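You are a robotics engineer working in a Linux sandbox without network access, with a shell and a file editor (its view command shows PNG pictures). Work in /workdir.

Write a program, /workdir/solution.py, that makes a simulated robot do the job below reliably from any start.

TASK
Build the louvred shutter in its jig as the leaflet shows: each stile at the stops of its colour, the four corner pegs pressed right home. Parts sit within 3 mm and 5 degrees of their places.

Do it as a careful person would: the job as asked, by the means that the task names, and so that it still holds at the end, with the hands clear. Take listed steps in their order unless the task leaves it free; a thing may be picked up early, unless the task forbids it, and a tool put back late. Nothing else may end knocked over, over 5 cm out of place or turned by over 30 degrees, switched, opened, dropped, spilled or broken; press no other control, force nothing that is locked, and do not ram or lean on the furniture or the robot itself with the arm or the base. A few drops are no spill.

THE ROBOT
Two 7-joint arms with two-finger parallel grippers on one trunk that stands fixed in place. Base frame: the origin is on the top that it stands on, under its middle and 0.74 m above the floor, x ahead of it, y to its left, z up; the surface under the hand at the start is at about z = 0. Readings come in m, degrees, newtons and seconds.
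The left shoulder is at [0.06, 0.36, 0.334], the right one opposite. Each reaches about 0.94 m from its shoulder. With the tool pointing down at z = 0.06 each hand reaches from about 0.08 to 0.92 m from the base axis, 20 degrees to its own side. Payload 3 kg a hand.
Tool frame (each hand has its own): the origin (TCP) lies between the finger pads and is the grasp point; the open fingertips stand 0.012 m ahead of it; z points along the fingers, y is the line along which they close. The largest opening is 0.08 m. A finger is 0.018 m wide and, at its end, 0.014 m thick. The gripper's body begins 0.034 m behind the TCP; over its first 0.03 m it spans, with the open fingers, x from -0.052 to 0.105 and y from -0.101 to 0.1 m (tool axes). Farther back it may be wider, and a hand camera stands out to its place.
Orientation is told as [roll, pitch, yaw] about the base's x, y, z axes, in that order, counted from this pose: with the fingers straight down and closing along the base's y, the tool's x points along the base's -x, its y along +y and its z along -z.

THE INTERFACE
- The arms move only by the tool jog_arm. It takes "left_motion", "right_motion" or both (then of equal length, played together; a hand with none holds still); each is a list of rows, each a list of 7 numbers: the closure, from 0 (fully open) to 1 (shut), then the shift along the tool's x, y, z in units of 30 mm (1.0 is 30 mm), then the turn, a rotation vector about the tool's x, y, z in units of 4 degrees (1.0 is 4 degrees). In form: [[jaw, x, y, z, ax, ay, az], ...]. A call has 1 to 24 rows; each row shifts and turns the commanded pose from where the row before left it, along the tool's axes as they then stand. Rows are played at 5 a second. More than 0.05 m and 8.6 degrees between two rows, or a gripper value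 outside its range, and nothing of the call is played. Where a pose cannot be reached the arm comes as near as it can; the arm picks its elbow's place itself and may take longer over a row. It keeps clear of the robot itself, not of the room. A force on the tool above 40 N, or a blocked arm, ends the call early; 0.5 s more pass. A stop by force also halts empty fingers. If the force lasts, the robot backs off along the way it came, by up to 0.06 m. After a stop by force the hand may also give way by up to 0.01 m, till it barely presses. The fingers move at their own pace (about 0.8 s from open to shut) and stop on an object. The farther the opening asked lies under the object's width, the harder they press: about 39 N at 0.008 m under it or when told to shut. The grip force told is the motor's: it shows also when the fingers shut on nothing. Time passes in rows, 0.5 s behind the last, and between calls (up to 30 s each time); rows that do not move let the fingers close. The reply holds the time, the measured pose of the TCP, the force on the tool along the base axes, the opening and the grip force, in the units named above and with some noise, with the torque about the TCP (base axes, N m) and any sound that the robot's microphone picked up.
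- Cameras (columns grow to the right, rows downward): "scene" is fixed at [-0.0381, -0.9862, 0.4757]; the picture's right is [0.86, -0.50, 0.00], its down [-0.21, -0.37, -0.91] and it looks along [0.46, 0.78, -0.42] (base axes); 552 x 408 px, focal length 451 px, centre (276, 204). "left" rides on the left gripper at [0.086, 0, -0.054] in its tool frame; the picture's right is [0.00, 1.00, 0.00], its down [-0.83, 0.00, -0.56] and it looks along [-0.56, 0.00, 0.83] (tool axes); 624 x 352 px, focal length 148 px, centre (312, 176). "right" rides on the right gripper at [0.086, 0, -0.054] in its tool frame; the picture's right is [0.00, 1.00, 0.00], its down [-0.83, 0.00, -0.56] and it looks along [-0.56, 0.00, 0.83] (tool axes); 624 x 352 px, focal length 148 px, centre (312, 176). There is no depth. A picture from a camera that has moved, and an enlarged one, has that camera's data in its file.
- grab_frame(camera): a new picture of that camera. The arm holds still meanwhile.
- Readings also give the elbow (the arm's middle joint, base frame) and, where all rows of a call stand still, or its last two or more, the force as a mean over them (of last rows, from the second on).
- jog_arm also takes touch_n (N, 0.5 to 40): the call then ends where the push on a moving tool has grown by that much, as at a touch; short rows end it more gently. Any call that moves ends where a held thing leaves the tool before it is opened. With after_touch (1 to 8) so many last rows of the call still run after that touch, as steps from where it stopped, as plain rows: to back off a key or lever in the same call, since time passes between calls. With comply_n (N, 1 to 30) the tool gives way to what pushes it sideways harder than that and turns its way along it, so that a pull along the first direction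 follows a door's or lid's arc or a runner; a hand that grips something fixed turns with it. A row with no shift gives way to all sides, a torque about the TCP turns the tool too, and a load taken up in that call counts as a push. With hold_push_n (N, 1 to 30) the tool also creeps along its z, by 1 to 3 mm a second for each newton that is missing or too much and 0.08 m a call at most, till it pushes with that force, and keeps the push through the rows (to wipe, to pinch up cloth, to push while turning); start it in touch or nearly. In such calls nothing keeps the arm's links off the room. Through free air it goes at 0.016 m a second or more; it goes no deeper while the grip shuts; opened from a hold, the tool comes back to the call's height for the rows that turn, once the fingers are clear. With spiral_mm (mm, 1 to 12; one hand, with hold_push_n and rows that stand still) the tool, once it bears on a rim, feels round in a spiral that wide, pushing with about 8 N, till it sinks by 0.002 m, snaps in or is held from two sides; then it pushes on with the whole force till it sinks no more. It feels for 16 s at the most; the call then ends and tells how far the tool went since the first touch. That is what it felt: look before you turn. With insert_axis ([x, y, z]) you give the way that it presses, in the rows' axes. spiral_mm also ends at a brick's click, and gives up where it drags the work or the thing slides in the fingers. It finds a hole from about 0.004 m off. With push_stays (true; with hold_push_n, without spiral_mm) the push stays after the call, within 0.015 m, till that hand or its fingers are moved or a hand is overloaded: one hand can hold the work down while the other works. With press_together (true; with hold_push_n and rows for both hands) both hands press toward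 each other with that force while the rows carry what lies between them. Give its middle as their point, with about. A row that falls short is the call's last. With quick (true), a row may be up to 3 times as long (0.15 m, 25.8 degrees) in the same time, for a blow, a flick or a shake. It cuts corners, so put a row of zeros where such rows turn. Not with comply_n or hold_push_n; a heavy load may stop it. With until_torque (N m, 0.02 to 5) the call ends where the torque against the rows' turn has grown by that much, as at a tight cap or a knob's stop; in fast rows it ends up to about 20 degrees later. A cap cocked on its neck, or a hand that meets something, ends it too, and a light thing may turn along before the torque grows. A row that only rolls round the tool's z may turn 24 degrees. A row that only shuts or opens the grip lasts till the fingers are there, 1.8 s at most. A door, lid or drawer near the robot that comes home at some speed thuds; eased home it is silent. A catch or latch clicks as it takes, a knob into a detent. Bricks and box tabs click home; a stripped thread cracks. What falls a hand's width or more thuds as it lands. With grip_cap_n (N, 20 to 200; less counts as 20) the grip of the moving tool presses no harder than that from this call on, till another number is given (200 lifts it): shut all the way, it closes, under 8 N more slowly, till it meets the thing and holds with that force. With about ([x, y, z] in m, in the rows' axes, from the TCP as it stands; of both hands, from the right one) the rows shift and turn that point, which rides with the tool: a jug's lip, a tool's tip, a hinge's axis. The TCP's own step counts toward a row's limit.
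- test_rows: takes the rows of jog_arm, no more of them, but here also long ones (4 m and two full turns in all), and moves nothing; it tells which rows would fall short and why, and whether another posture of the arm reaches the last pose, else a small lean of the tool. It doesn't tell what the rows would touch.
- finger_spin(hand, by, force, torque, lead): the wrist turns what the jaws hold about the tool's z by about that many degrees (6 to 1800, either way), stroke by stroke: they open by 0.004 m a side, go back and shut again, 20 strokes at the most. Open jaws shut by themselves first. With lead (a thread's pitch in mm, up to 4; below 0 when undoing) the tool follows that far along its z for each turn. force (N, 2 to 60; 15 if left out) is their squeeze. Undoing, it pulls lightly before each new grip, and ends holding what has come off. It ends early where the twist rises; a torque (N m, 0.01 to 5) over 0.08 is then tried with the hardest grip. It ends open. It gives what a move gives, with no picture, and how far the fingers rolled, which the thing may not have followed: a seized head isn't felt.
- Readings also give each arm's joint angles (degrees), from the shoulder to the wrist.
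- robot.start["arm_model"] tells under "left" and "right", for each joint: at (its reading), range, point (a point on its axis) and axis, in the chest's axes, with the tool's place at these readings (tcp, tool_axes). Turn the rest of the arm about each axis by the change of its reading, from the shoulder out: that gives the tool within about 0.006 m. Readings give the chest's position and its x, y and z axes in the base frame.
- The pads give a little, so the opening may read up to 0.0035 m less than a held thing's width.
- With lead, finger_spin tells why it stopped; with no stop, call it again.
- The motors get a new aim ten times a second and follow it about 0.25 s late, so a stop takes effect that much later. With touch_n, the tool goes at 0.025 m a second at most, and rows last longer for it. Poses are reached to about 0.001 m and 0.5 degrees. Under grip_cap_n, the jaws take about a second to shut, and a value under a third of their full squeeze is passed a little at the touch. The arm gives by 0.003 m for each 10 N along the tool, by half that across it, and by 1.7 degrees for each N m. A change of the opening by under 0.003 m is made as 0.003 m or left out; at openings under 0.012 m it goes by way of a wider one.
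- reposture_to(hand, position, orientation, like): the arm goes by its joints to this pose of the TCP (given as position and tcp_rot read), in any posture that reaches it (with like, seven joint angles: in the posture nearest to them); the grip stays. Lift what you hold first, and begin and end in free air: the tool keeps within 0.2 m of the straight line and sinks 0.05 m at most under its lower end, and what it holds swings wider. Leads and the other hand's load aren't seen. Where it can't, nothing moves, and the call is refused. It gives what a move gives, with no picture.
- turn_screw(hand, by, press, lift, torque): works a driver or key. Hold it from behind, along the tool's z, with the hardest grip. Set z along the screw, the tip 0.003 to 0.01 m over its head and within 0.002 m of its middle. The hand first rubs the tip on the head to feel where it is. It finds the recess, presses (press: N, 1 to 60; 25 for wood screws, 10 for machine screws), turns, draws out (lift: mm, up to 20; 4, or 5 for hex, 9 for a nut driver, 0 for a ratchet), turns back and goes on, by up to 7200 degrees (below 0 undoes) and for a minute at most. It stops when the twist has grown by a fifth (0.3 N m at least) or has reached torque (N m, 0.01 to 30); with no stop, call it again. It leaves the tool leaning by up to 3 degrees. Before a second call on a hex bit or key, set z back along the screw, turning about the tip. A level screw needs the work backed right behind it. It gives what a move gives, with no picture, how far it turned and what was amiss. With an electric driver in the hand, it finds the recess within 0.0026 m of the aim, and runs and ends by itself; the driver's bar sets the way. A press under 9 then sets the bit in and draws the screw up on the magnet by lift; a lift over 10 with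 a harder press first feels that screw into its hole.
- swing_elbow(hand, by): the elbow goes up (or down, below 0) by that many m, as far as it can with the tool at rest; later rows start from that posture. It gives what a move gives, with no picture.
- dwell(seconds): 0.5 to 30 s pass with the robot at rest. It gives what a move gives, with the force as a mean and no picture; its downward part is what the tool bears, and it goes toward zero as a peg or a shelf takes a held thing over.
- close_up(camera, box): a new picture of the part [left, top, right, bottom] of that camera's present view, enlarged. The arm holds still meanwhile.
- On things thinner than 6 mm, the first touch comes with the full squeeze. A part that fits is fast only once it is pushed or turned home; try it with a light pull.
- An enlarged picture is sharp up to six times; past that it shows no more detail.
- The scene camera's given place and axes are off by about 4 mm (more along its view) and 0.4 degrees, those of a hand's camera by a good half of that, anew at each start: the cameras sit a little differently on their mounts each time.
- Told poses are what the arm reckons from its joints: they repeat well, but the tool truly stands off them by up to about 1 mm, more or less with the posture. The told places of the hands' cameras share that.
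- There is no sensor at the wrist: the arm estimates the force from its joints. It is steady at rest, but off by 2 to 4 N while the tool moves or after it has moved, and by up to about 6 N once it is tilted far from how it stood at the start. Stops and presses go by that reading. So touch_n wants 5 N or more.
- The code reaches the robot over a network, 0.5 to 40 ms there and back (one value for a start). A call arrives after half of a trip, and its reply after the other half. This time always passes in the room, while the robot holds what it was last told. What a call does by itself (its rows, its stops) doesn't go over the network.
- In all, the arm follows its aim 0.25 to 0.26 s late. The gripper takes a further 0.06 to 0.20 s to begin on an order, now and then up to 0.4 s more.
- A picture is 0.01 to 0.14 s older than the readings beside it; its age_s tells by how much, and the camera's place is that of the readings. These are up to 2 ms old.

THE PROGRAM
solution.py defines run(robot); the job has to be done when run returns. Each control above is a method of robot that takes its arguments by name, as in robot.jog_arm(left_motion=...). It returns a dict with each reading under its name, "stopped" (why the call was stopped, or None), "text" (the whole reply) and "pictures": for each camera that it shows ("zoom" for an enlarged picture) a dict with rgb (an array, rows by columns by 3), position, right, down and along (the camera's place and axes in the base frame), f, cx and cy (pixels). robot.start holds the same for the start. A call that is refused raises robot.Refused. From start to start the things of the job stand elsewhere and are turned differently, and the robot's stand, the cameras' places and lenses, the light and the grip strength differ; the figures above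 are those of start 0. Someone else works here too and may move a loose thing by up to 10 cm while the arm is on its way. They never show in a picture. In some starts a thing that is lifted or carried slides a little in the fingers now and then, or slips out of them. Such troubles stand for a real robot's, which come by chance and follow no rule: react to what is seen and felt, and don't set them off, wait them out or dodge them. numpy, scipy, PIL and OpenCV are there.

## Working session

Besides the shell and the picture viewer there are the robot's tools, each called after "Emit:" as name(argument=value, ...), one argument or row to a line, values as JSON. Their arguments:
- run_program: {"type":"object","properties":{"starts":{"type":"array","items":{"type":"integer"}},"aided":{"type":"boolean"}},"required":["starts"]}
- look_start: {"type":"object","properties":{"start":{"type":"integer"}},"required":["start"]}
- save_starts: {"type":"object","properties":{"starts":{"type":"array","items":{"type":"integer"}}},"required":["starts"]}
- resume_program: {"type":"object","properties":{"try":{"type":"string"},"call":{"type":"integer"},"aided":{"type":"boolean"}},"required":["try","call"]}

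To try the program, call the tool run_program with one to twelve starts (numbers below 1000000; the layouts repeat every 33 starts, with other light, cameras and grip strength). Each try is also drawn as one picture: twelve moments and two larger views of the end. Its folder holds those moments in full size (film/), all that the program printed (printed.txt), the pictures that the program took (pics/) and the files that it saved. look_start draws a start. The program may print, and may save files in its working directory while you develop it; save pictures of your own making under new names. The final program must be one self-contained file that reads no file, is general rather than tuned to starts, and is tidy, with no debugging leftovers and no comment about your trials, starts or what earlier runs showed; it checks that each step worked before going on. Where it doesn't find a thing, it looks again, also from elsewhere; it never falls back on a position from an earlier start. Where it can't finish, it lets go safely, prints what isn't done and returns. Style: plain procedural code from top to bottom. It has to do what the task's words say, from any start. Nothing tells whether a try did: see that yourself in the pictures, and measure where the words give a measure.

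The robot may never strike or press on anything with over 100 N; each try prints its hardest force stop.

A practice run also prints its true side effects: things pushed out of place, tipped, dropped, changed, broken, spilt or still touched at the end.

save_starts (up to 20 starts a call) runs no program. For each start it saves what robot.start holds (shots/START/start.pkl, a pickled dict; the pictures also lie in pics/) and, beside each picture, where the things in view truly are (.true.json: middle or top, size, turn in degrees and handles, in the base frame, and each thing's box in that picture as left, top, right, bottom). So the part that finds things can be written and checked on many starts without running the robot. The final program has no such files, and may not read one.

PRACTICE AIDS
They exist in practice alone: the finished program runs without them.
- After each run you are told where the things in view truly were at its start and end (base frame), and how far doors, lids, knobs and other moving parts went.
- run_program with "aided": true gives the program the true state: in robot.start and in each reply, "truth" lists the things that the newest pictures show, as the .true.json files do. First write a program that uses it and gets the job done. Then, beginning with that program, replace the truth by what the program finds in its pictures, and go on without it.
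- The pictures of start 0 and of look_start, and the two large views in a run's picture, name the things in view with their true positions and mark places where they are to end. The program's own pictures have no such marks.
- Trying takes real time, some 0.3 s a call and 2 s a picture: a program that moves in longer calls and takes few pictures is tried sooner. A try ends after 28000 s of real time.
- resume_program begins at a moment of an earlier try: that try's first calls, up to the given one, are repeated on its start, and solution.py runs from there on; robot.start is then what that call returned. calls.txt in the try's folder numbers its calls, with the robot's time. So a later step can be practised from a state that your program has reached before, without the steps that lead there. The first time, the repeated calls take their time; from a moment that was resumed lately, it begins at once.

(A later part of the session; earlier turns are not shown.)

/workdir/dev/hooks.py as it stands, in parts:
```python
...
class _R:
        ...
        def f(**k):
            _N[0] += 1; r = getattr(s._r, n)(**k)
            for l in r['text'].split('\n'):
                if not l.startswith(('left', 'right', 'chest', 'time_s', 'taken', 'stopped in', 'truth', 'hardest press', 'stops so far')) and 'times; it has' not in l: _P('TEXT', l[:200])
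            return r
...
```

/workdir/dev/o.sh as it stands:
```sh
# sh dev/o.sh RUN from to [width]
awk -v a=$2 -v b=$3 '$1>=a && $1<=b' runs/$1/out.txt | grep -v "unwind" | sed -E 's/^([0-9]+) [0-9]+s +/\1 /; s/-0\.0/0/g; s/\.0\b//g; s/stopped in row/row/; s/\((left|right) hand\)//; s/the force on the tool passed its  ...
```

```bash
cd /workdir && cat src/20_models.py; cat dev/sum2.py
```

```text
# ---------------------------------------------------------------- the kit
# Every part has its origin under its middle, x along its length and z up.
# A probe is (colour, weight, z, x0, x1, y0, y1): a patch that should show that colour, or should not.
# A model also tells: period, the turn about z after which it looks the same; turns, the ways in which it fits its
# seat; rolls, the sides on which it may come to lie; alike, the poses that can't be told apart; level, the height at
# which it stands in its holder; hinge, the height about which a fit tilts it.

FLANKS, INVERTED = [turn("x", 90), turn("x", -90)], turn("x", 180)


def outline_probes(colour, z, half_length, half_width):
    sides = [(colour, -0.2, z, -half_length, half_length, y - 0.003, y + 0.003)
             for y in (-half_width - 0.005, half_width + 0.005)]
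    ends = [(colour, weight, z, side * x - 0.006, side * x + 0.006, -half_width, half_width)
            for side in (-1, 1) for x, weight in ((half_length + 0.007, -0.12), (half_length - 0.007, 0.12))]
    return [(colour, 1.0, z, -half_length, half_length, -half_width, half_width)] + sides + ends


def stile_model(colour, side):
    """The grooves are cut into the face toward side * y."""
    profile = [(0.17, 0), (0.17, 0.01), (0.1295, 0.01), (0.1295, 0.035)]
    edges = profile_edges(profile + [(-x, z) for x, z in profile[::-1]], 0.018)
    edges += [edge for x in (-0.15, 0.15) for z in (0, 0.01) for edge in ring(x, 0, z, 0.00425)]
    slope = -np.array([np.sin(np.radians(GROOVE_SLANT)), 0, np.cos(np.radians(GROOVE_SLANT))])
    for x in GROOVE_MOUTHS:
        mouth = np.array([(x - 0.0043, side * 0.018, 0.035), (x - 0.0043, side * 0.009, 0.035),
                          (x + 0.0043, side * 0.009, 0.035), (x + 0.0043, side * 0.018, 0.035)])
        edges += chain([mouth[0] + 0.028 * slope, *mouth, mouth[3] + 0.033 * slope])
    edges += [((-0.025, side * y, 0.035), (0.025, side * y, 0.035)) for y in (-0.014, 0.004)]
    edges += [((x, -side * 0.01, 0.035), (x, 0, 0.035)) for x in (-0.03, 0.03)]
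    solids = [block((-0.17, -0.018, 0), (0.17, 0.018, 0.01)), block((-0.1295, -0.018, 0), (0.1295, 0.018, 0.035))]
    probes = [(colour, 1.0, 0.035, -0.029, 0.029, -side * 0.005 - 0.008, -side * 0.005 + 0.008),
              ("wood", 0.3, 0.035, -0.03, 0.03, side * 0.01 - 0.005, side * 0.01 + 0.005)]
    probes += [("wood", 0.5, 0.035, x - 0.047, x + 0.047, -0.017, 0.017) for x in (-0.08, 0.08)]
    leans = [shift(y=side * 0.018) @ turn("x", -side * angle) @ shift(y=-side * 0.018) for angle in (0, 3, 6, 9)]
    return dict(shape(edges, solids), probes=probes, size=(0.34, 0.036, 0.035), period=360, turns=leans,
                colour="wood", rolls=(0, 90, -90, 180), alike=[UPRIGHT])


def rail_model():
    profile = [(0.0785, 0), (0.0785, 0.01), (0.115, 0.01), (0.115, 0.035), (0.0785, 0.035), (0.0785, 0.045)]
    edges = profile_edges(profile + [(-x, z) for x, z in profile[::-1]], 0.02)
    edges += ring(0.097, 0, 0.035, 0.00455) + ring(-0.097, 0, 0.035, 0.00455)
    solids = [block((-0.115, -0.02, 0.01), (0.115, 0.02, 0.035)), block((-0.0785, -0.02, 0), (0.0785, 0.02, 0.045))]
    return dict(shape(edges, solids), probes=outline_probes("wood", 0.04, 0.115, 0.02),
                size=(0.23, 0.04, 0.045), period=180, turns=[UPRIGHT, turn("z", 180)],
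                colour="wood", rolls=(0, 90), alike=[UPRIGHT, turn("x", 180)])


def strip_model():
    low, high = (-0.17, -0.018, 0), (0.17, 0.018, 0.01)
    edges = block_edges(low, high) + ring(0.15, 0, 0.01, 0.00455) + ring(-0.15, 0, 0.01, 0.00455)
    return dict(shape(edges, [block(low, high)]), probes=outline_probes("wood", 0.01, 0.17, 0.018),
                size=(0.34, 0.036, 0.01), period=180, turns=[UPRIGHT, turn("z", 180)],
                colour="wood", rolls=(0,), alike=[UPRIGHT, turn("x", 180)])


def slat_edges(half_length):
    lines = [(y, z) for y in (-0.00304, 0.00304) for z in (0.001, 0.029)] + [(-0.002, 0.03), (0.002, 0.03)]
    return [((-half_length, y, z), (half_length, y, z)) for y, z in lines]


def slat_model():
    edges = slat_edges(0.085)
    for x in (-0.087, 0.087):
        edges += chain([(x, y, 0.0285) for y in np.linspace(-0.002, 0.002, 13)])
        edges += [((x, y, 0.002), (x, y, 0.028)) for y in (-0.003, 0.003)]
    return dict(shape(edges, [block((-0.087, -0.003, 0), (0.087, 0.003, 0.03), 0.0015)], 0.002),
                probes=outline_probes("pale", 0.03, 0.087, 0.003),
                size=(0.174, 0.006, 0.03), period=180, turns=[UPRIGHT, turn("z", 180)],
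                colour="pale", rolls=(90, 45, -45, 0), alike=[UPRIGHT, turn("x", 180)], level=0.008,
                holder=[block((x - 0.009, -0.019, -0.008), (x + 0.009, 0.019, 0.011)) for x in (-0.06, 0.06)])


def flat_slat_model(eye=(0, 0.1, 0)):
    """A slat that lies on a face: its ends, and the outline that is seen from the eye, a place in its frame."""
    section = np.array([(a * y, 0.015 + b * z)
                        for y, z in ((0.003, 0.013), (0.0007, 0.015)) for a in (-1, 1) for b in (-1, 1)])
    rays = (section - eye[1:]) @ (1, 1j)
    outer = section[np.argsort(np.angle(rays / rays.mean()))[[0, -1]]]
    edges = [((-0.085, y, z), (0.085, y, z)) for y, z in outer]
    edges += [((x, y, 0.002), (x, y, 0.028)) for x in (-0.087, 0.087) for y in (-0.003, 0.003)]
    return dict(shape(edges, [block((-0.087, -0.003, 0.0015), (0.087, 0.003, 0.0285))], 0.002), outline=flat_slat_model)


def slat_face_model(eye=(0, 0.1, 0)):
    """A slat as it is seen from the eye, a place beside and above it in its frame."""
    near = np.sign(eye[1]) * 0.003
    edges = [((-0.085, y, z), (0.085, y, z)) for y, z in ((near, 0.0004), (near, 0.0287), (-0.8 * near, 0.03))]
    edges += [((x, near, 0.002), (x, near, 0.028)) for x in (-0.0872, 0.0872)]
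    return dict(shape(edges, [], 0.002), outline=slat_face_model)


def peg_model(eye=(0.1, 0, 0.1)):
    """Its edges are the outline that is seen from the eye, a place in the peg's frame."""
    bearing, half = np.arctan2(eye[1], eye[0]), np.arccos(0.004 / max(np.hypot(*eye[:2]), 0.005))
    toward = np.array([np.cos(bearing), np.sin(bearing), 0])
    edges = [edge for z, radius in ((0.06, 0.0039), (0, 0.002)) for edge in ring(0, 0, z, radius)
             if np.mean(edge, 0) @ toward * np.sign((eye[2] - z) * (z - 0.03)) < 0.2 * radius]
    edges += [edge for edge in ring(0, 0, 0.006, 0.004)
              if 0.004 < np.mean(edge, 0)[:2] @ eye[:2] / 0.004 < 0.002 + eye[2] / 3]
    edges += [[(0.004 * np.cos(a), 0.004 * np.sin(a), z) for z in (0.007, 0.059)]
              for a in (bearing - half, bearing + half)]
    sides = np.array([(1, 0, 0, 0.0037), (0.928, 0, -0.371, 0.0016), (0, 0, 1, 0.06), (0, 0, -1, 0)])
    solid = np.vstack([placed([sides], turn("z", a))[0] for a in range(0, 360, 30)])
    probes = [("peg", 1.0, z, -0.002, 0.002, -0.002, 0.002) for z in (0.028, 0.038, 0.048, 0.059)]
    model = shape(edges, [solid], 0.0015)
    return dict(model, numbers=np.zeros_like(model["numbers"]), probes=probes, size=(0.008, 0.008, 0.06), period=1,
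                turns=[turn("z", a) for a in range(0, 360, 30)], outline=peg_model, hinge=0.051,
                colour="peg", rolls=(0,), alike=[turn("z", a) for a in range(0, 360, 2)], level=0.004,
                holder=[block((-0.025, -0.025, -0.004), (0.025, 0.025, 0.019))],
                hull=np.vstack([corners((-0.003, -0.003), (0.003, 0.003), z) for z in np.linspace(0, 0.06, 7)]))


def jig_model():
    """Its x leads from the red stops to the blue ones."""
    low, high = (-0.1346, -0.1896, 0), (0.1346, 0.1896, PLATE)
    edges = chain(corners(low, high, PLATE), True) + chain(corners((-0.0772, -0.1258), (0.0772, 0.1258), 0.017), True)
    solids, probes = [block(low, high), block((-0.0785, -0.127, 0), (0.0785, 0.127, 0.017), 0.0013)], []
    for mirror in ((1, 1, 1), (1, -1, 1), (-1, 1, 1), (-1, -1, 1)):
        for wall in ((0.085, 0.1705, PLATE), (0.133, 0.1881, STOPS)), ((0.1155, 0.13, PLATE), (0.133, 0.1705, STOPS)):
            low, high = np.sort(np.multiply(wall, mirror), axis=0)
            edges += block_edges(low, high - (0, 0, 0.0042)) + chain(corners(low, high, STOPS, 0.003), True)
            solids.append(block(low, high, 0.0042))
            probes.append(("blue" if mirror[0] > 0 else "red", 1.0, STOPS, low[0], high[0], low[1], high[1]))
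    return dict(shape(edges, solids, 0.004), probes=probes, period=360)


def leaflet_model():
    """Its origin is the middle of the board's foot; the board leans back along x."""
    lean = turn("y", 30)
    edges = chain(apply(lean, [(0, -0.21, 0), (0, 0.21, 0), (0, 0.21, 0.304), (0, -0.21, 0.304)]), True)
    face = placed([np.array([[-1.0, 0, 0, 0]])], lean)[0]
    solids = [np.vstack([block((0, -0.21, 0), (0.195, 0.21, 0.266)), face])]
    probes = [("white", 2.0, 0.0, 0.002, 0.014, -0.2, 0.2), ("white", -2.0, 0.0, -0.014, -0.002, -0.2, 0.2)]
    for x, _, z in apply(lean, [(0, 0, up) for up in (0.02, 0.08, 0.14)]):
        probes += [("white", weight, z, x - 0.004, x + 0.004, side * y - 0.008, side * y + 0.008)
                   for side in (-1, 1) for y, weight in ((0.2, 0.5), (0.22, -0.5))]
        probes.append(("white", 1.0, z, x - 0.01, x + 0.01, -0.2, 0.2))
    return dict(shape(edges, solids, 0.006), probes=probes, period=360)


MODELS = {"blue stile": stile_model("blue", -1), "red stile": stile_model("red", 1), "rail": rail_model(),
          "cover strip": strip_model(), "slat": slat_model(), "flat slat": flat_slat_model(),
          "louvre": shape(slat_edges(0.076), slat_model()["solids"]), "slat face": slat_face_model(),
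          "peg": peg_model(), "jig": jig_model(), "leaflet": leaflet_model()}

# Grips from above: the height of the TCP over the part's foot, and the places along the part
GRIPS = {"blue stile": (0.031, np.r_[0, 0.0145 + 0.032 * np.arange(-3, 3)]),
         "red stile": (0.031, np.r_[0, 0.0145 + 0.032 * np.arange(-3, 3)]),
         "rail": (0.04, 0.015 * np.arange(-4, 5)),
         "cover strip": (0.014, 0.02 * np.arange(-4, 5)),
         "slat": (0.032, (-0.015, 0.0, 0.015)),
         "peg": (0.055, (0.0,))}

# The same for a part that lies on its side, counted from its middle; they leave room for the other hand
SIDE_GRIPS = {"blue stile": (0.013, (-0.04, 0.04, -0.06, 0.06)),
              "red stile": (0.013, (-0.04, 0.04, -0.06, 0.06)),
              "rail": (0.015, (-0.04, 0.04, -0.06, 0.06)),
              "cover strip": (0.013, (-0.06, 0.06)),
              "slat": (0.01, (-0.045, 0.045, -0.06, 0.06, -0.076, 0.076)),
              "peg": (0.009, (0.011, 0.018))}

# Heights over the place where a part is let go: at which it starts in, to which it is fed, and that is deep enough
FEEDS = {"blue stile": (0.051, -0.001, 0.0015),
         "red stile": (0.051, -0.001, 0.0015),
         "rail": (0.041, -0.001, 0.0015),
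         "cover strip": (0.016, -0.001, 0.0015),
         "slat": (0.014, 0.0, 0.002),
         "peg": (0.041, -0.001, 0.0022)}

# The parts whose grooves or holes take a slat or a peg
HOSTS = {"slat": ("blue stile", "red stile"), "peg": ("cover strip",)}

# The seats in the jig's frame, in the order of the leaflet
SEATS = ([("blue stile", shift(0.097, 0, PLATE) @ turn("z", -90)),
          ("red stile", shift(-0.097, 0, PLATE) @ turn("z", -90))]
         + [("rail", shift(0, y, PLATE)) for y in (0.15, -0.15)]
         + [("slat", shift(0, -x, PLATE + 0.035) @ turn("x", GROOVE_SLANT) @ shift(z=-GROOVE_LENGTH))
            for x in GROOVE_MOUTHS]
         + [("cover strip", shift(x, 0, PLATE + 0.035) @ turn("z", -90)) for x in (0.097, -0.097)]
         + [("peg", shift(x, y, PLATE + 0.003)) for y in (0.15, -0.15) for x in (0.097, -0.097)])


# chain of events per seat, only seats with trouble
import sys,re,glob
for d in [x for a in sys.argv[1:] for x in sorted(glob.glob(f'runs/{a}*'))]:
    print('==',d);ev=[];bad=False
    for l in open(d+'/out.txt'):
        w=l.split();n=w[0] if w else ''
        m=re.search(r'>install +(\d+)',l)
        if m: ev=['[%s]@%s'%(m.group(1),n)];bad=False
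        if 'forced drop' in l or 'left the tool' in l and 'play' in l: ev.append('DROP@'+n);bad=True
        m=re.search(r'(fit#\d+) BEST of (\d+) \[.*?\] <(?:\D*\[(.*?)\]|None),([\d.]+)>',l)
        if m: ev.append('f%s(%s|%.2f)'%(m.group(1)[4:],' '.join('%.0f'%float(x) for x in (m.group(3) or '').split()),float(m.group(4))))
        m=re.search(r'<(pick|place|slide|sits|press\w*|choose_grip) (False|None)',l)
        if m: ev.append(m.group(1)+'X@'+n);bad=True
        if "'touch_n': 8" in l and 'TOUCH' in l and ' o 0.0' not in l: ev.append('c@'+n);bad=True
        if '<pick True' in l: ev.append('p')
        if 'TRAVELFAIL' in l and 'forced' not in l and 'left the tool' not in l: ev.append('TF@%s:%s'%(n,' '.join(w[3:])[:45].split('[')[0]));bad=True
        if 'passed its limit' in l and 'play' in l: ev.append('40N@'+n);bad=True
        if 'TEXT' in l and 'snap' not in l and 'thud' not in l: ev.append('@%s'%n+' '.join(w[3:])[:60]);bad=True
        if 'Error' in l: print(l)
        m=re.search(r'<install (\w+)',l)
        if m and (bad or m.group(1)!='True'): print(' ',' '.join(ev)[:600],'OK' if m.group(1)=='True' else 'FAILED')
```

```bash
cd /workdir && python3 -c "
from PIL import Image
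import glob
fs=[230,231,372,373,422,423,447,448]
ims=[Image.open(f'runs/042_start85/pics/{n}_zoom.png').convert('RGB') for n in fs if glob.glob(f'runs/042_start85/pics/{n}_zoom.png')]
print(len(ims),ims[0].size if ims else None)
W,H=ims[0].size
o=Image.new('RGB',(2*W,H*((len(ims)+1)//2)))
for i,m in enumerate(ims): o.paste(m,((i%2)*W,(i//2)*H))
o.save('v/a.png')
"; ls runs/042_start85/pics | tail -5; ls runs/042_start85/film
```

```text
0 None
890_zoom.png
911_zoom.json
911_zoom.png
921_zoom.json
921_zoom.png
00_0s.png
01_40s.png
02_94s.png
03_138s.png
04_226s.png
05_316s.png
06_486s.png
07_672s.png
08_834s.png
09_979s.png
10_1206s.png
11_1386s.pngTraceback (most recent call last):
  File "<string>", line 7, in <module>
    W,H=ims[0].size
        ~~~^^^
IndexError: list index out of range
```

```bash
cd /workdir && ls runs/042_start85/pics/*.png | sed 's/.*\///;s/_zoom.png//' | tr '\n' ' '; sed -n '226,240p' runs/042_start85/calls.txt | cut -c1-200; ls dev
```

```text
000_left.png 000_right.png 000_scene.png 001_left.png 002_right.png 008 010 013 014 016 017 020 021 023 024 027 028 031 032 035 036 039 040 041 042 043 044 045 046 047 048 049 052 053 054 055 056 060 061 063 064 067 068 070 071 074 075 078 079 082 083 086 087 088 089 090 091 092 093 094 095 096 097 098 101 102 103 105 106 111 112 113 119 120 121 125 126 138 139 171 172 174 175 187 188 210 211 215 216 227 228 248 249 252 253 265 266 291 292 318 319 338 339 358 359 390 392 394 398 400 402 404 405 416 417 442 443 468 469 494 495 516 517 519 520 529 530 531 543 544 546 547 558 559 560 570 571 573 574 585 586 587 598 599 601 602 613 614 615 626 627 629 630 641 642 643 651 652 656 657 668 669 670 681 682 684 685 693 694 696 707 708 711 712 722 723 750 751 771 772 774 775 784 785 801 802 805 816 840 850 881 890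 911 921 226 323.9 s jog_arm
227 326.6 s jog_arm
228 333.7 s jog_arm
229 336.6 s jog_arm
230 336.6 s close_up
231 336.6 s close_up
232 338.6 s jog_arm
233 339.7 s jog_arm
234 341.1 s jog_arm
235 342.3 s jog_arm
236 344.0 s jog_arm
237 344.9 s jog_arm
238 346.7 s jog_arm
239 347.6 s jog_arm
240 348.5 s jog_arm
_state.py
base.py
build.sh
bundle.py
c.py
cal.pkl
cal0.py
cal1.py
cal2.py
calonly.py
col.py
cy.py
drop.py
e1.py
ed.py
fal.py
g.sh
hooks.py
inh.py
jig0.py
jig1.py
jig2.py
kin.py
lib0.py
lint.py
mkres.sh
mont.py
mounts.pkl
o.sh
parts1.py
parts2.py
pg.py
pg2.py
pg3.py
refit.py
res.py
sf.py
show.py
side.py
slatstat.py
sum.py
sum2.py
sv.py
t1.py
t10.py
t11.py
t12.py
t13.py
t14.py
t15.py
t16.py
t2.py
t3.py
t4.py
t5.py
t6.py
t7.py
t8.py
t9.py
tile.py
tr.py
wall.py
```

```bash
cd /workdir && cat > dev/pc.py <<'E'
# montage of the pictures of these calls: pc.py RUN call call ...
import sys,glob
from PIL import Image
d=glob.glob('runs/'+sys.argv[1]+'*')[0]
calls=[int(l.split()[0]) for l in open(d+'/calls.txt') if 'close_up' in l]
files=sorted(glob.glob(d+'/pics/*_zoom.png'),key=lambda f:int(f.split('/')[-1].split('_')[0]))
m=dict(zip(calls,files))
ims=[Image.open(m[int(n)]).convert('RGB') for n in sys.argv[2:]]
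W,H=624,352
o=Image.new('RGB',(2*W,H*((len(ims)+1)//2)))
for i,im in enumerate(ims): o.paste(im.resize((W,H)),((i%2)*W,(i//2)*H))
o.save('v/a.png');print(len(calls),len(files))
E
python3 dev/pc.py 042_start85 230 231 372 373 447 448
```

```text
189 189
```

View /workdir/v/a.png

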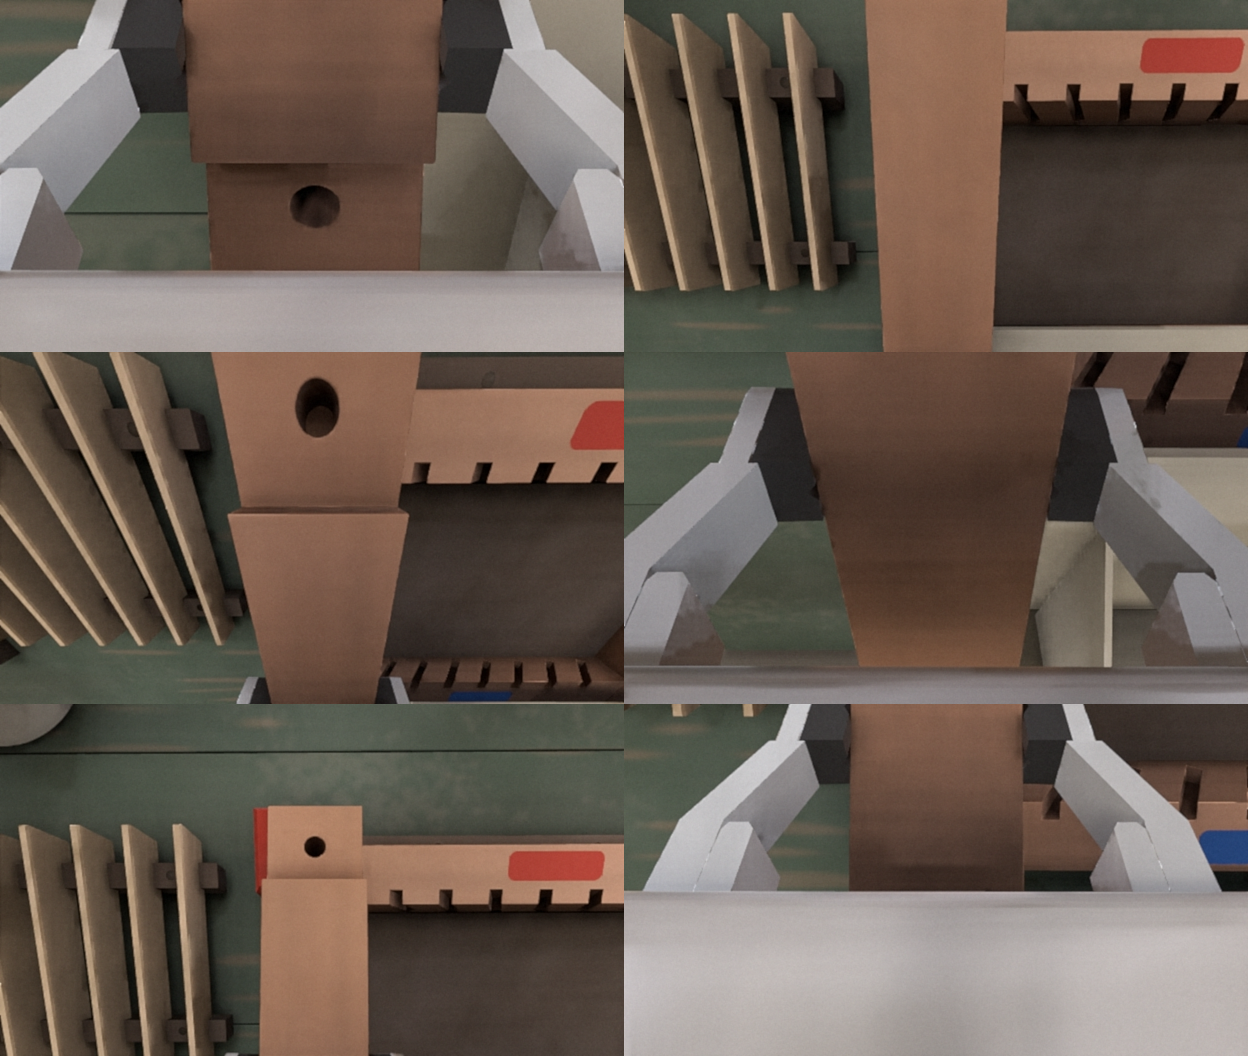

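```bash
cd /workdir && python3 -c "
from PIL import Image
d='runs/042_start85/film/'
ims=[Image.open(d+f).convert('RGB') for f in ('04_226s.png','05_316s.png','06_486s.png','07_672s.png')]
print(ims[0].size)
W,H=ims[0].size
o=Image.new('RGB',(2*W,2*H))
for i,m in enumerate(ims): o.paste(m,((i%2)*W,(i//2)*H))
o.save('v/a.png')
"; sh dev/o.sh 042_start85 100 216 170 | grep -v "fit#.*sup 0\.[0-4]" | grep -i "fit\|install\|touch\|TEXT" | head -70
```

```text
(640, 400)
102 fit#33 slat [102] [289.7 -383.1 8.2 0 0 0.2] d (0.7 1.4 0.2 0 0 0.2) sup 0.74
103 fit#34 slat [103] [289.3 -417.1 8.1 0 0 0.1] d (0.3 1.9 0.1 0 0 0.1) sup 0.68
103 >install  0
107 fit#35 blue stile [106, 107] [281.9 249.6 -0.3 0 0 -2.1] d (-0.2 -0.4 0.2 0 0 0) sup 0.95
108 play l 8 [281.9 249.6 53.2 0 22 -2.1] err (-0.1 0.3 1 -0.3 0.1 -0.3) F [-0.1, 0.1, -1.6] o 48.1 {'touch_n': 12}  
112 play l 9 [281.9 249.6 32.2 0 22 -2.1] err (0 -0.3 0.2 -0.3 0.1 0.2) F [1, 0.4, -0.5] o 48.1 {'touch_n': 12}  
118 fit#36 blue stile [117, 118] [433.8 29.7 98.7 -0.1 -0.3 -89.7] d (0 -0.1 0.3 -0.2 0 0) sup 0.90
121 play l 11 [430.1 30.8 84.9 -0.4 25.3 -89.9] err (-0.1 -0.2 -0.2 0.2 0.1 0.1) F [0.3, 0.6, -1.8] o 35.7 {'touch_n': 8}  
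121 >touch_off  left [430.1 30.8 84.9 -0.4 25.3 -89.9] [ 0. -1. -0.]
123 <touch_off 0.0027
124 play l 9 [430.1 29.6 76.1 -0.4 22.3 -89.9] err (-0.3 -0.2 0.2 0.1 0 0) F [-0.1, 4.2, -2.3] o 35.7 {'touch_n': 8}  
128 play l 12 [430.1 30.3 53.4 -0.4 22.3 -89.9] err (-0.1 0.1 8.7 0.1 -0.1 -0.3) F [1.1, 0.6, -2.7] o 35.7 {'touch_n': 8} row 8 : TOUCH 
129 play l 11 [432.7 30.3 43.4 -0.4 22.3 -89.9] err (-3 -0.3 15.3 -0.2 -0.3 -0.3) F [0.2, 0, -2] o 35.7 {'touch_n': 8} row 5 : TOUCH 
135 play l 9 [432.2 29.9 43.4 -0.4 22.3 -89.9] err (-0.1 -0.2 8.9 -0.1 -0.3 0.2) F [-1, 1.2, -2.8] o 35.7 {'touch_n': 8} row 5 : TOUCH 
141 play l 7 [431.9 30.1 43.4 -0.4 22.3 -89.9] err (0.4 -0.3 1 0.1 0.5 0) F [-0.9, 0.2, 0.4] o 35.7 {'touch_n': 8}  
147 fit#37 blue stile [146, 147] [432.6 30.4 11.7 -0.1 0 -90] d (0.1 0.4 -0.4 0 0.1 0) sup 0.95
147 <install True
147 >install  1
150 fit#38 red stile [149, 150] [378.4 339.5 -0.3 0 -0.1 1.4] d (0.2 -0.3 -0.1 0 -0.1 0) sup 0.92
151 play l 8 [378.3 339.5 51.7 0 0 1.4] err (0.2 0.4 1.2 0.3 0.6 -0.1) F [-0.8, -0.5, -0.8] o 47.9 {'touch_n': 12}  
155 play l 9 [378.3 339.5 30.7 0 0 1.4] err (0.1 -0.5 0.6 -0.1 0.2 -0.1) F [-1.4, 0.4, 0.3] o 47.9 {'touch_n': 12}  
161 fit#39 red stile [160, 161] [239.2 29.9 98.3 0 -0.1 -89.6] d (0.2 -0.1 -0.2 0 -0.1 0.1) sup 0.89
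164 play l 11 [240.3 30.8 84.2 -0.1 3.2 -89.8] err (0.5 0.5 0.5 0.4 0.1 -0.1) F [-0.8, 0.6, -1.8] o 35.7 {'touch_n': 8}  
164 >touch_off  left [240.3 30.8 84.2 -0.1 3.2 -89.8] [ 0. -1. -0.]
167 <touch_off 0.0034
168 play l 9 [240.3 28.8 75.4 -0.1 0.2 -89.8] err (0.1 0.1 0.3 0.2 -0.1 -0.1) F [-0.8, 1.1, -1.7] o 35.7 {'touch_n': 8}  
172 play l 12 [240.3 29.5 52.7 -0.1 0.2 -89.8] err (-0.6 0.3 0.2 -0.1 0.2 -0.1) F [-0.1, -0.1, -1.4] o 35.7 {'touch_n': 8}  
172 >touch_off  left [240.3 29.5 52.7 -0.1 0.2 -89.8] [-1. -0. -0.]
174 <touch_off 0.0025
176 play l 8 [237.4 29.5 42.6 -0.1 0.2 -89.9] err (0.2 0.3 0.9 -0.2 0 0) F [4.8, 0.7, -1.2] o 35.7 {'touch_n': 8}  
182 fit#40 red stile [181, 182] [237.5 30.2 11.6 0 0 -90] d (-0.4 0.3 -0.3 0 0 0) sup 0.94
182 <install True
182 >install  2
186 fit#41 rail [185, 186] [432.4 -309 0 0 -0.1 89] d (0 0 -0.1 0.1 0 0) sup 0.87
187 play r 7 [432.4 -309.1 61 0 0 89] err (-2.2 -0.3 -0.1 0.3 0.3 0.1) F [-0.2, -1.4, 2.4] o 52.1 {'touch_n': 12}  
191 play r 9 [432.4 -309.1 40 0 0 89] err (-0.4 -0.4 0.3 -0.1 0 0.1) F [0.6, -1, 1.9] o 52.1 {'touch_n': 12}  
197 fit#42 rail [196, 197] [336.3 179.8 87.2 0 2.2 179.5] d (1.8 0.2 -0.3 -0.1 -2.5 -0.2) sup 0.73
200 play r 9 [336.2 177.2 86.3 -0.2 0.6 -179.7] err (0.3 0.1 0.1 0 0.1 0) F [0.3, 0.1, -1] o 39.7 {'touch_n': 8}  
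200 >touch_off  right [336.2 177.2 86.3 -0.2 0.6 -179.7] [-1. -0. -0.]
202 <touch_off 0.0026
203 play r 8 [334.9 177.2 80.3 -0.2 -2.4 -179.7] err (0 -0.8 -0.4 0.1 -0.3 0.1) F [2.2, 0, 0.5] o 39.7 {'touch_n': 8}  
205 >touch_off  right [335.6 177.2 80.3 -0.2 -2.4 -179.7] [-0.  1.  0.]
208 <touch_off 0.0032
210 play r 14 [335.6 180.8 51.9 -0.2 -2.4 -179.7] err (0 -0.7 0.4 -0.1 -0.2 0) F [-0.1, -2.1, 2] o 39.7 {'touch_n': 8}  
216 fit#43 rail [215, 216] [334.7 180.3 12 0.2 -0.1 0.1] d (0 0.3 -0.3 0.2 0 0.1) sup 0.93
216 <install True
216 >install  3
```

View /workdir/v/a.png

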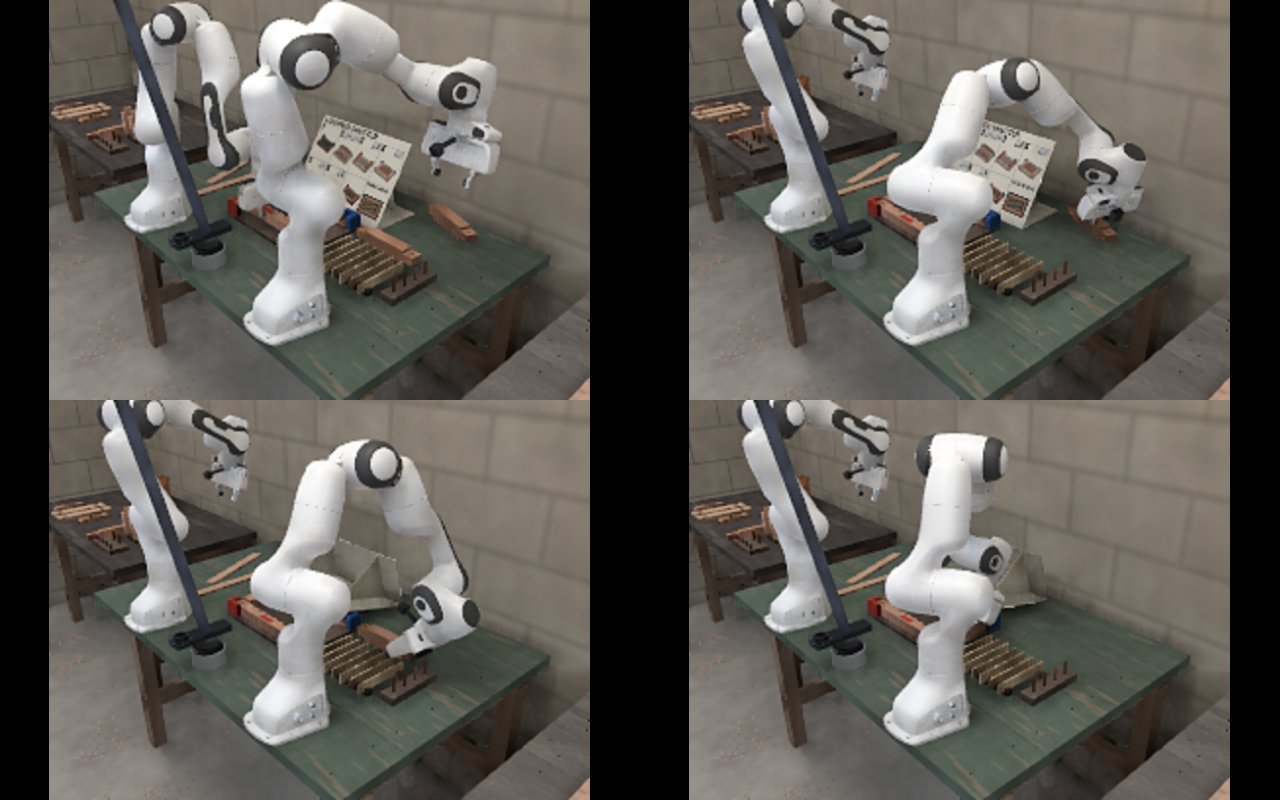

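```bash
cd /workdir && python3 -c "
from PIL import Image
d='runs/042_start85/film/'
ims=[Image.open(d+f).convert('RGB') for f in ('08_834s.png','09_979s.png','10_1206s.png','11_1386s.png')]
W,H=ims[0].size
o=Image.new('RGB',(2*W,2*H))
for i,m in enumerate(ims): o.paste(m,((i%2)*W,(i//2)*H))
o.save('v/a.png')
"; grep -n -i "leaflet" runs/042_start85/out.txt | cut -c1-200 | head; cat runs/042_start85/printed.txt | tail -5 | cut -c1-300; cat dev/hooks.py
```

```text
9:7 7s  >find_leaflet  [337.5 30.5 4.0 -0.0 0.0 0.0]
11:9 10s   fit#1 leaflet [9] [565.0 -68.5 -0.0 -0.0 0.0 -1.2] d (4.0 1.5 -0.0 -0.0 0.0 -1.2) sup 0.18
12:9 10s  <find_leaflet [565.0 -68.5 -0.0 -0.0 0.0 -1.2]
The shutter is built.


# ======== dev hooks
import pickle, time, os, sys, traceback, warnings; warnings.simplefilter("ignore")
np.set_printoptions(precision=1, suppress=True, linewidth=200)
_F = open('out.txt', 'w'); _N = [0]; _D = [0]; _VIEWS = {}; _FITS = []
def _six(T): return '[' + ' '.join('%.1f' % v for v in np.r_[T[:3, 3] * 1000, Rotation.from_matrix(T[:3, :3]).as_euler('xyz', degrees=True)]) + ']'
def _d(A, B): return '(' + ' '.join('%.1f' % v for v in difference(A, B) * np.r_[[1000] * 3, [57.3] * 3]) + ')'
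def _P(*a): print('%d %.0fs' % (_N[0], NOW.get('time_s', 0)), ' ' * _D[0], *a, file=_F, flush=True)
def _s(a):
    if isinstance(a, np.ndarray) and a.shape == (4, 4): return _six(a @ DOWN if a[2, 2] < -0.3 else a)
    if isinstance(a, dict): return a['kind'] + _six(a['pose']) if 'kind' in a else 'v%s' % a.get('id')
    if isinstance(a, (tuple, list)): return '<' + ','.join(_s(x) for x in a[:6]) + '>'
    if isinstance(a, float): return '%.4f' % a
    return '' if isinstance(a, _R) else str(a)[:110]
class _R:
    def __init__(s, r): s._r = r; s.start = r.start; s.Refused = r.Refused
    def __getattr__(s, n):
        def f(**k):
            _N[0] += 1; r = getattr(s._r, n)(**k)
            for l in r['text'].split('\n'):
                if not l.startswith(('left', 'right', 'chest', 'time_s', 'taken', 'stopped in', 'truth', 'hardest press', 'stops so far')) and 'times; it has' not in l: _P('TEXT', l[:200])
            return r
        return f
def _wrap(name):
    f = globals()[name]
    def g(*a, **k):
        if name == 'choose_grip' and not any(a[0] is p for p in PARTS): return f(*a, **k)
        _P('>' + name, *[_s(x) for x in a]); _D[0] += 1
        try: r = f(*a, **k)
        finally: _D[0] -= 1
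        _P('<' + name, _s(r), *([np.round(NOW[a[1] + '_joint angles'])] if name == 'unwind' else [])); return r
    globals()[name] = g
for _n in 'pick place unwind sits put_down choose_grip survey find_jig find_leaflet calibrate recover install inspect search press_peg spot_fallen dip_in touch_off slide comb fish_out'.split():
    if _n in globals(): _wrap(_n)
_play = play
def play(robot, hand, poses, **o):
    r = _play(robot, hand, poses, **o)
    if len(poses) > 3 or r or sys._getframe(1).f_code.co_name == 'touch_off': _P('play', hand[0], len(poses), _six(poses[-1] @ DOWN), 'err', _d(poses[-1], tool_pose(hand)), 'F', NOW[hand + '_force'], 'o %.1f' % (NOW[hand + '_opening'] * 1000), o or '', (r or '').replace('the force on the tool changed by as much as was asked','TOUCH').split(';')[0][:90], 'q%s' % np.round(NOW[hand + '_joint angles']).astype(int) if len(poses) > 14 and not o else '')
    return r
_settle = settle
def settle(robot, hand, goal, *a):
    r = _settle(robot, hand, goal, *a); _P('settled', _d(goal, tool_pose(hand))); return r
_travel = travel
def travel(robot, hand, goal, *a, **k):
    r = _travel(robot, hand, goal, *a, **k)
    if r: _P('TRAVELFAIL', r, _s(goal))
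    return r
_picture = picture
def picture(robot, hand, *a, **k):
    v = _picture(robot, hand, *a, **k); v['id'] = _N[0]
    _VIEWS[v['id']] = dict(v, image=cv2.imencode('.jpg', v['image'].clip(0, 255).astype(np.uint8), [1, 95])[1], parts=[dict(p) for p in PARTS], truth=NOW.get('truth')); return v
_fit = fit; _Q = [0]; _best_fit = best_fit
def best_fit(views, kind, guesses, reaches, *a):
    _Q[0] = 1; r = _best_fit(views, kind, guesses, reaches, *a); _Q[0] = 0
    _P('fit#%d' % len(_FITS), 'BEST of', len(guesses), [v['id'] for v in views], _s(r))
    if r[0]: _FITS.append(([v['id'] for v in views], kind, None, None, reaches, [np.float32(s) for s in surroundings()], r[0]['pose']))
    return r
def fit(views, model, guess, spread, reaches, solids=(), **k):
    r = _fit(views, model, guess, spread, reaches, solids, **k)
    if _Q[0]: return r
    name = [n for n in MODELS if MODELS[n] is model][0]
    _P('fit#%d' % len(_FITS), name, [v['id'] for v in views], _six(r[0]), 'd', _d(guess, r[0]), 'sup %.2f' % r[1])
    _FITS.append(([v['id'] for v in views], name, guess, spread, reaches, [np.float32(s) for s in solids], r[0])); return r
_sfs = sight_from_side
def sight_from_side(robot, hand, part):
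    p = part['pose'] @ middle_of('slat'); n = _N[0]; _Q[0] = 1; _sfs(robot, hand, part); _Q[0] = 0
    _P('SIDE', 'v%d' % _N[0] if _N[0] in _VIEWS and _N[0] > n else 'none', _six(inverse(p) @ part['pose'] @ middle_of('slat')))
_run = run
def run(robot):
    t = time.process_time()
    try: _run(_R(robot))
    except Exception: _P(traceback.format_exc()); raise
    finally:
        for h in JIG: _P('JIG', h, _six(JIG[h]), _six(MOUNT[h]))
        _P('END cpu %.0f' % (time.process_time() - t))
        pickle.dump(dict(views=_VIEWS, fits=_FITS, state={n: globals()[n] for n in 'LENS MOUNT GAIN SHOULDER JIG PARTS FIXED RACKS HOMES'.split()}), open('log.pkl', 'wb'))
```

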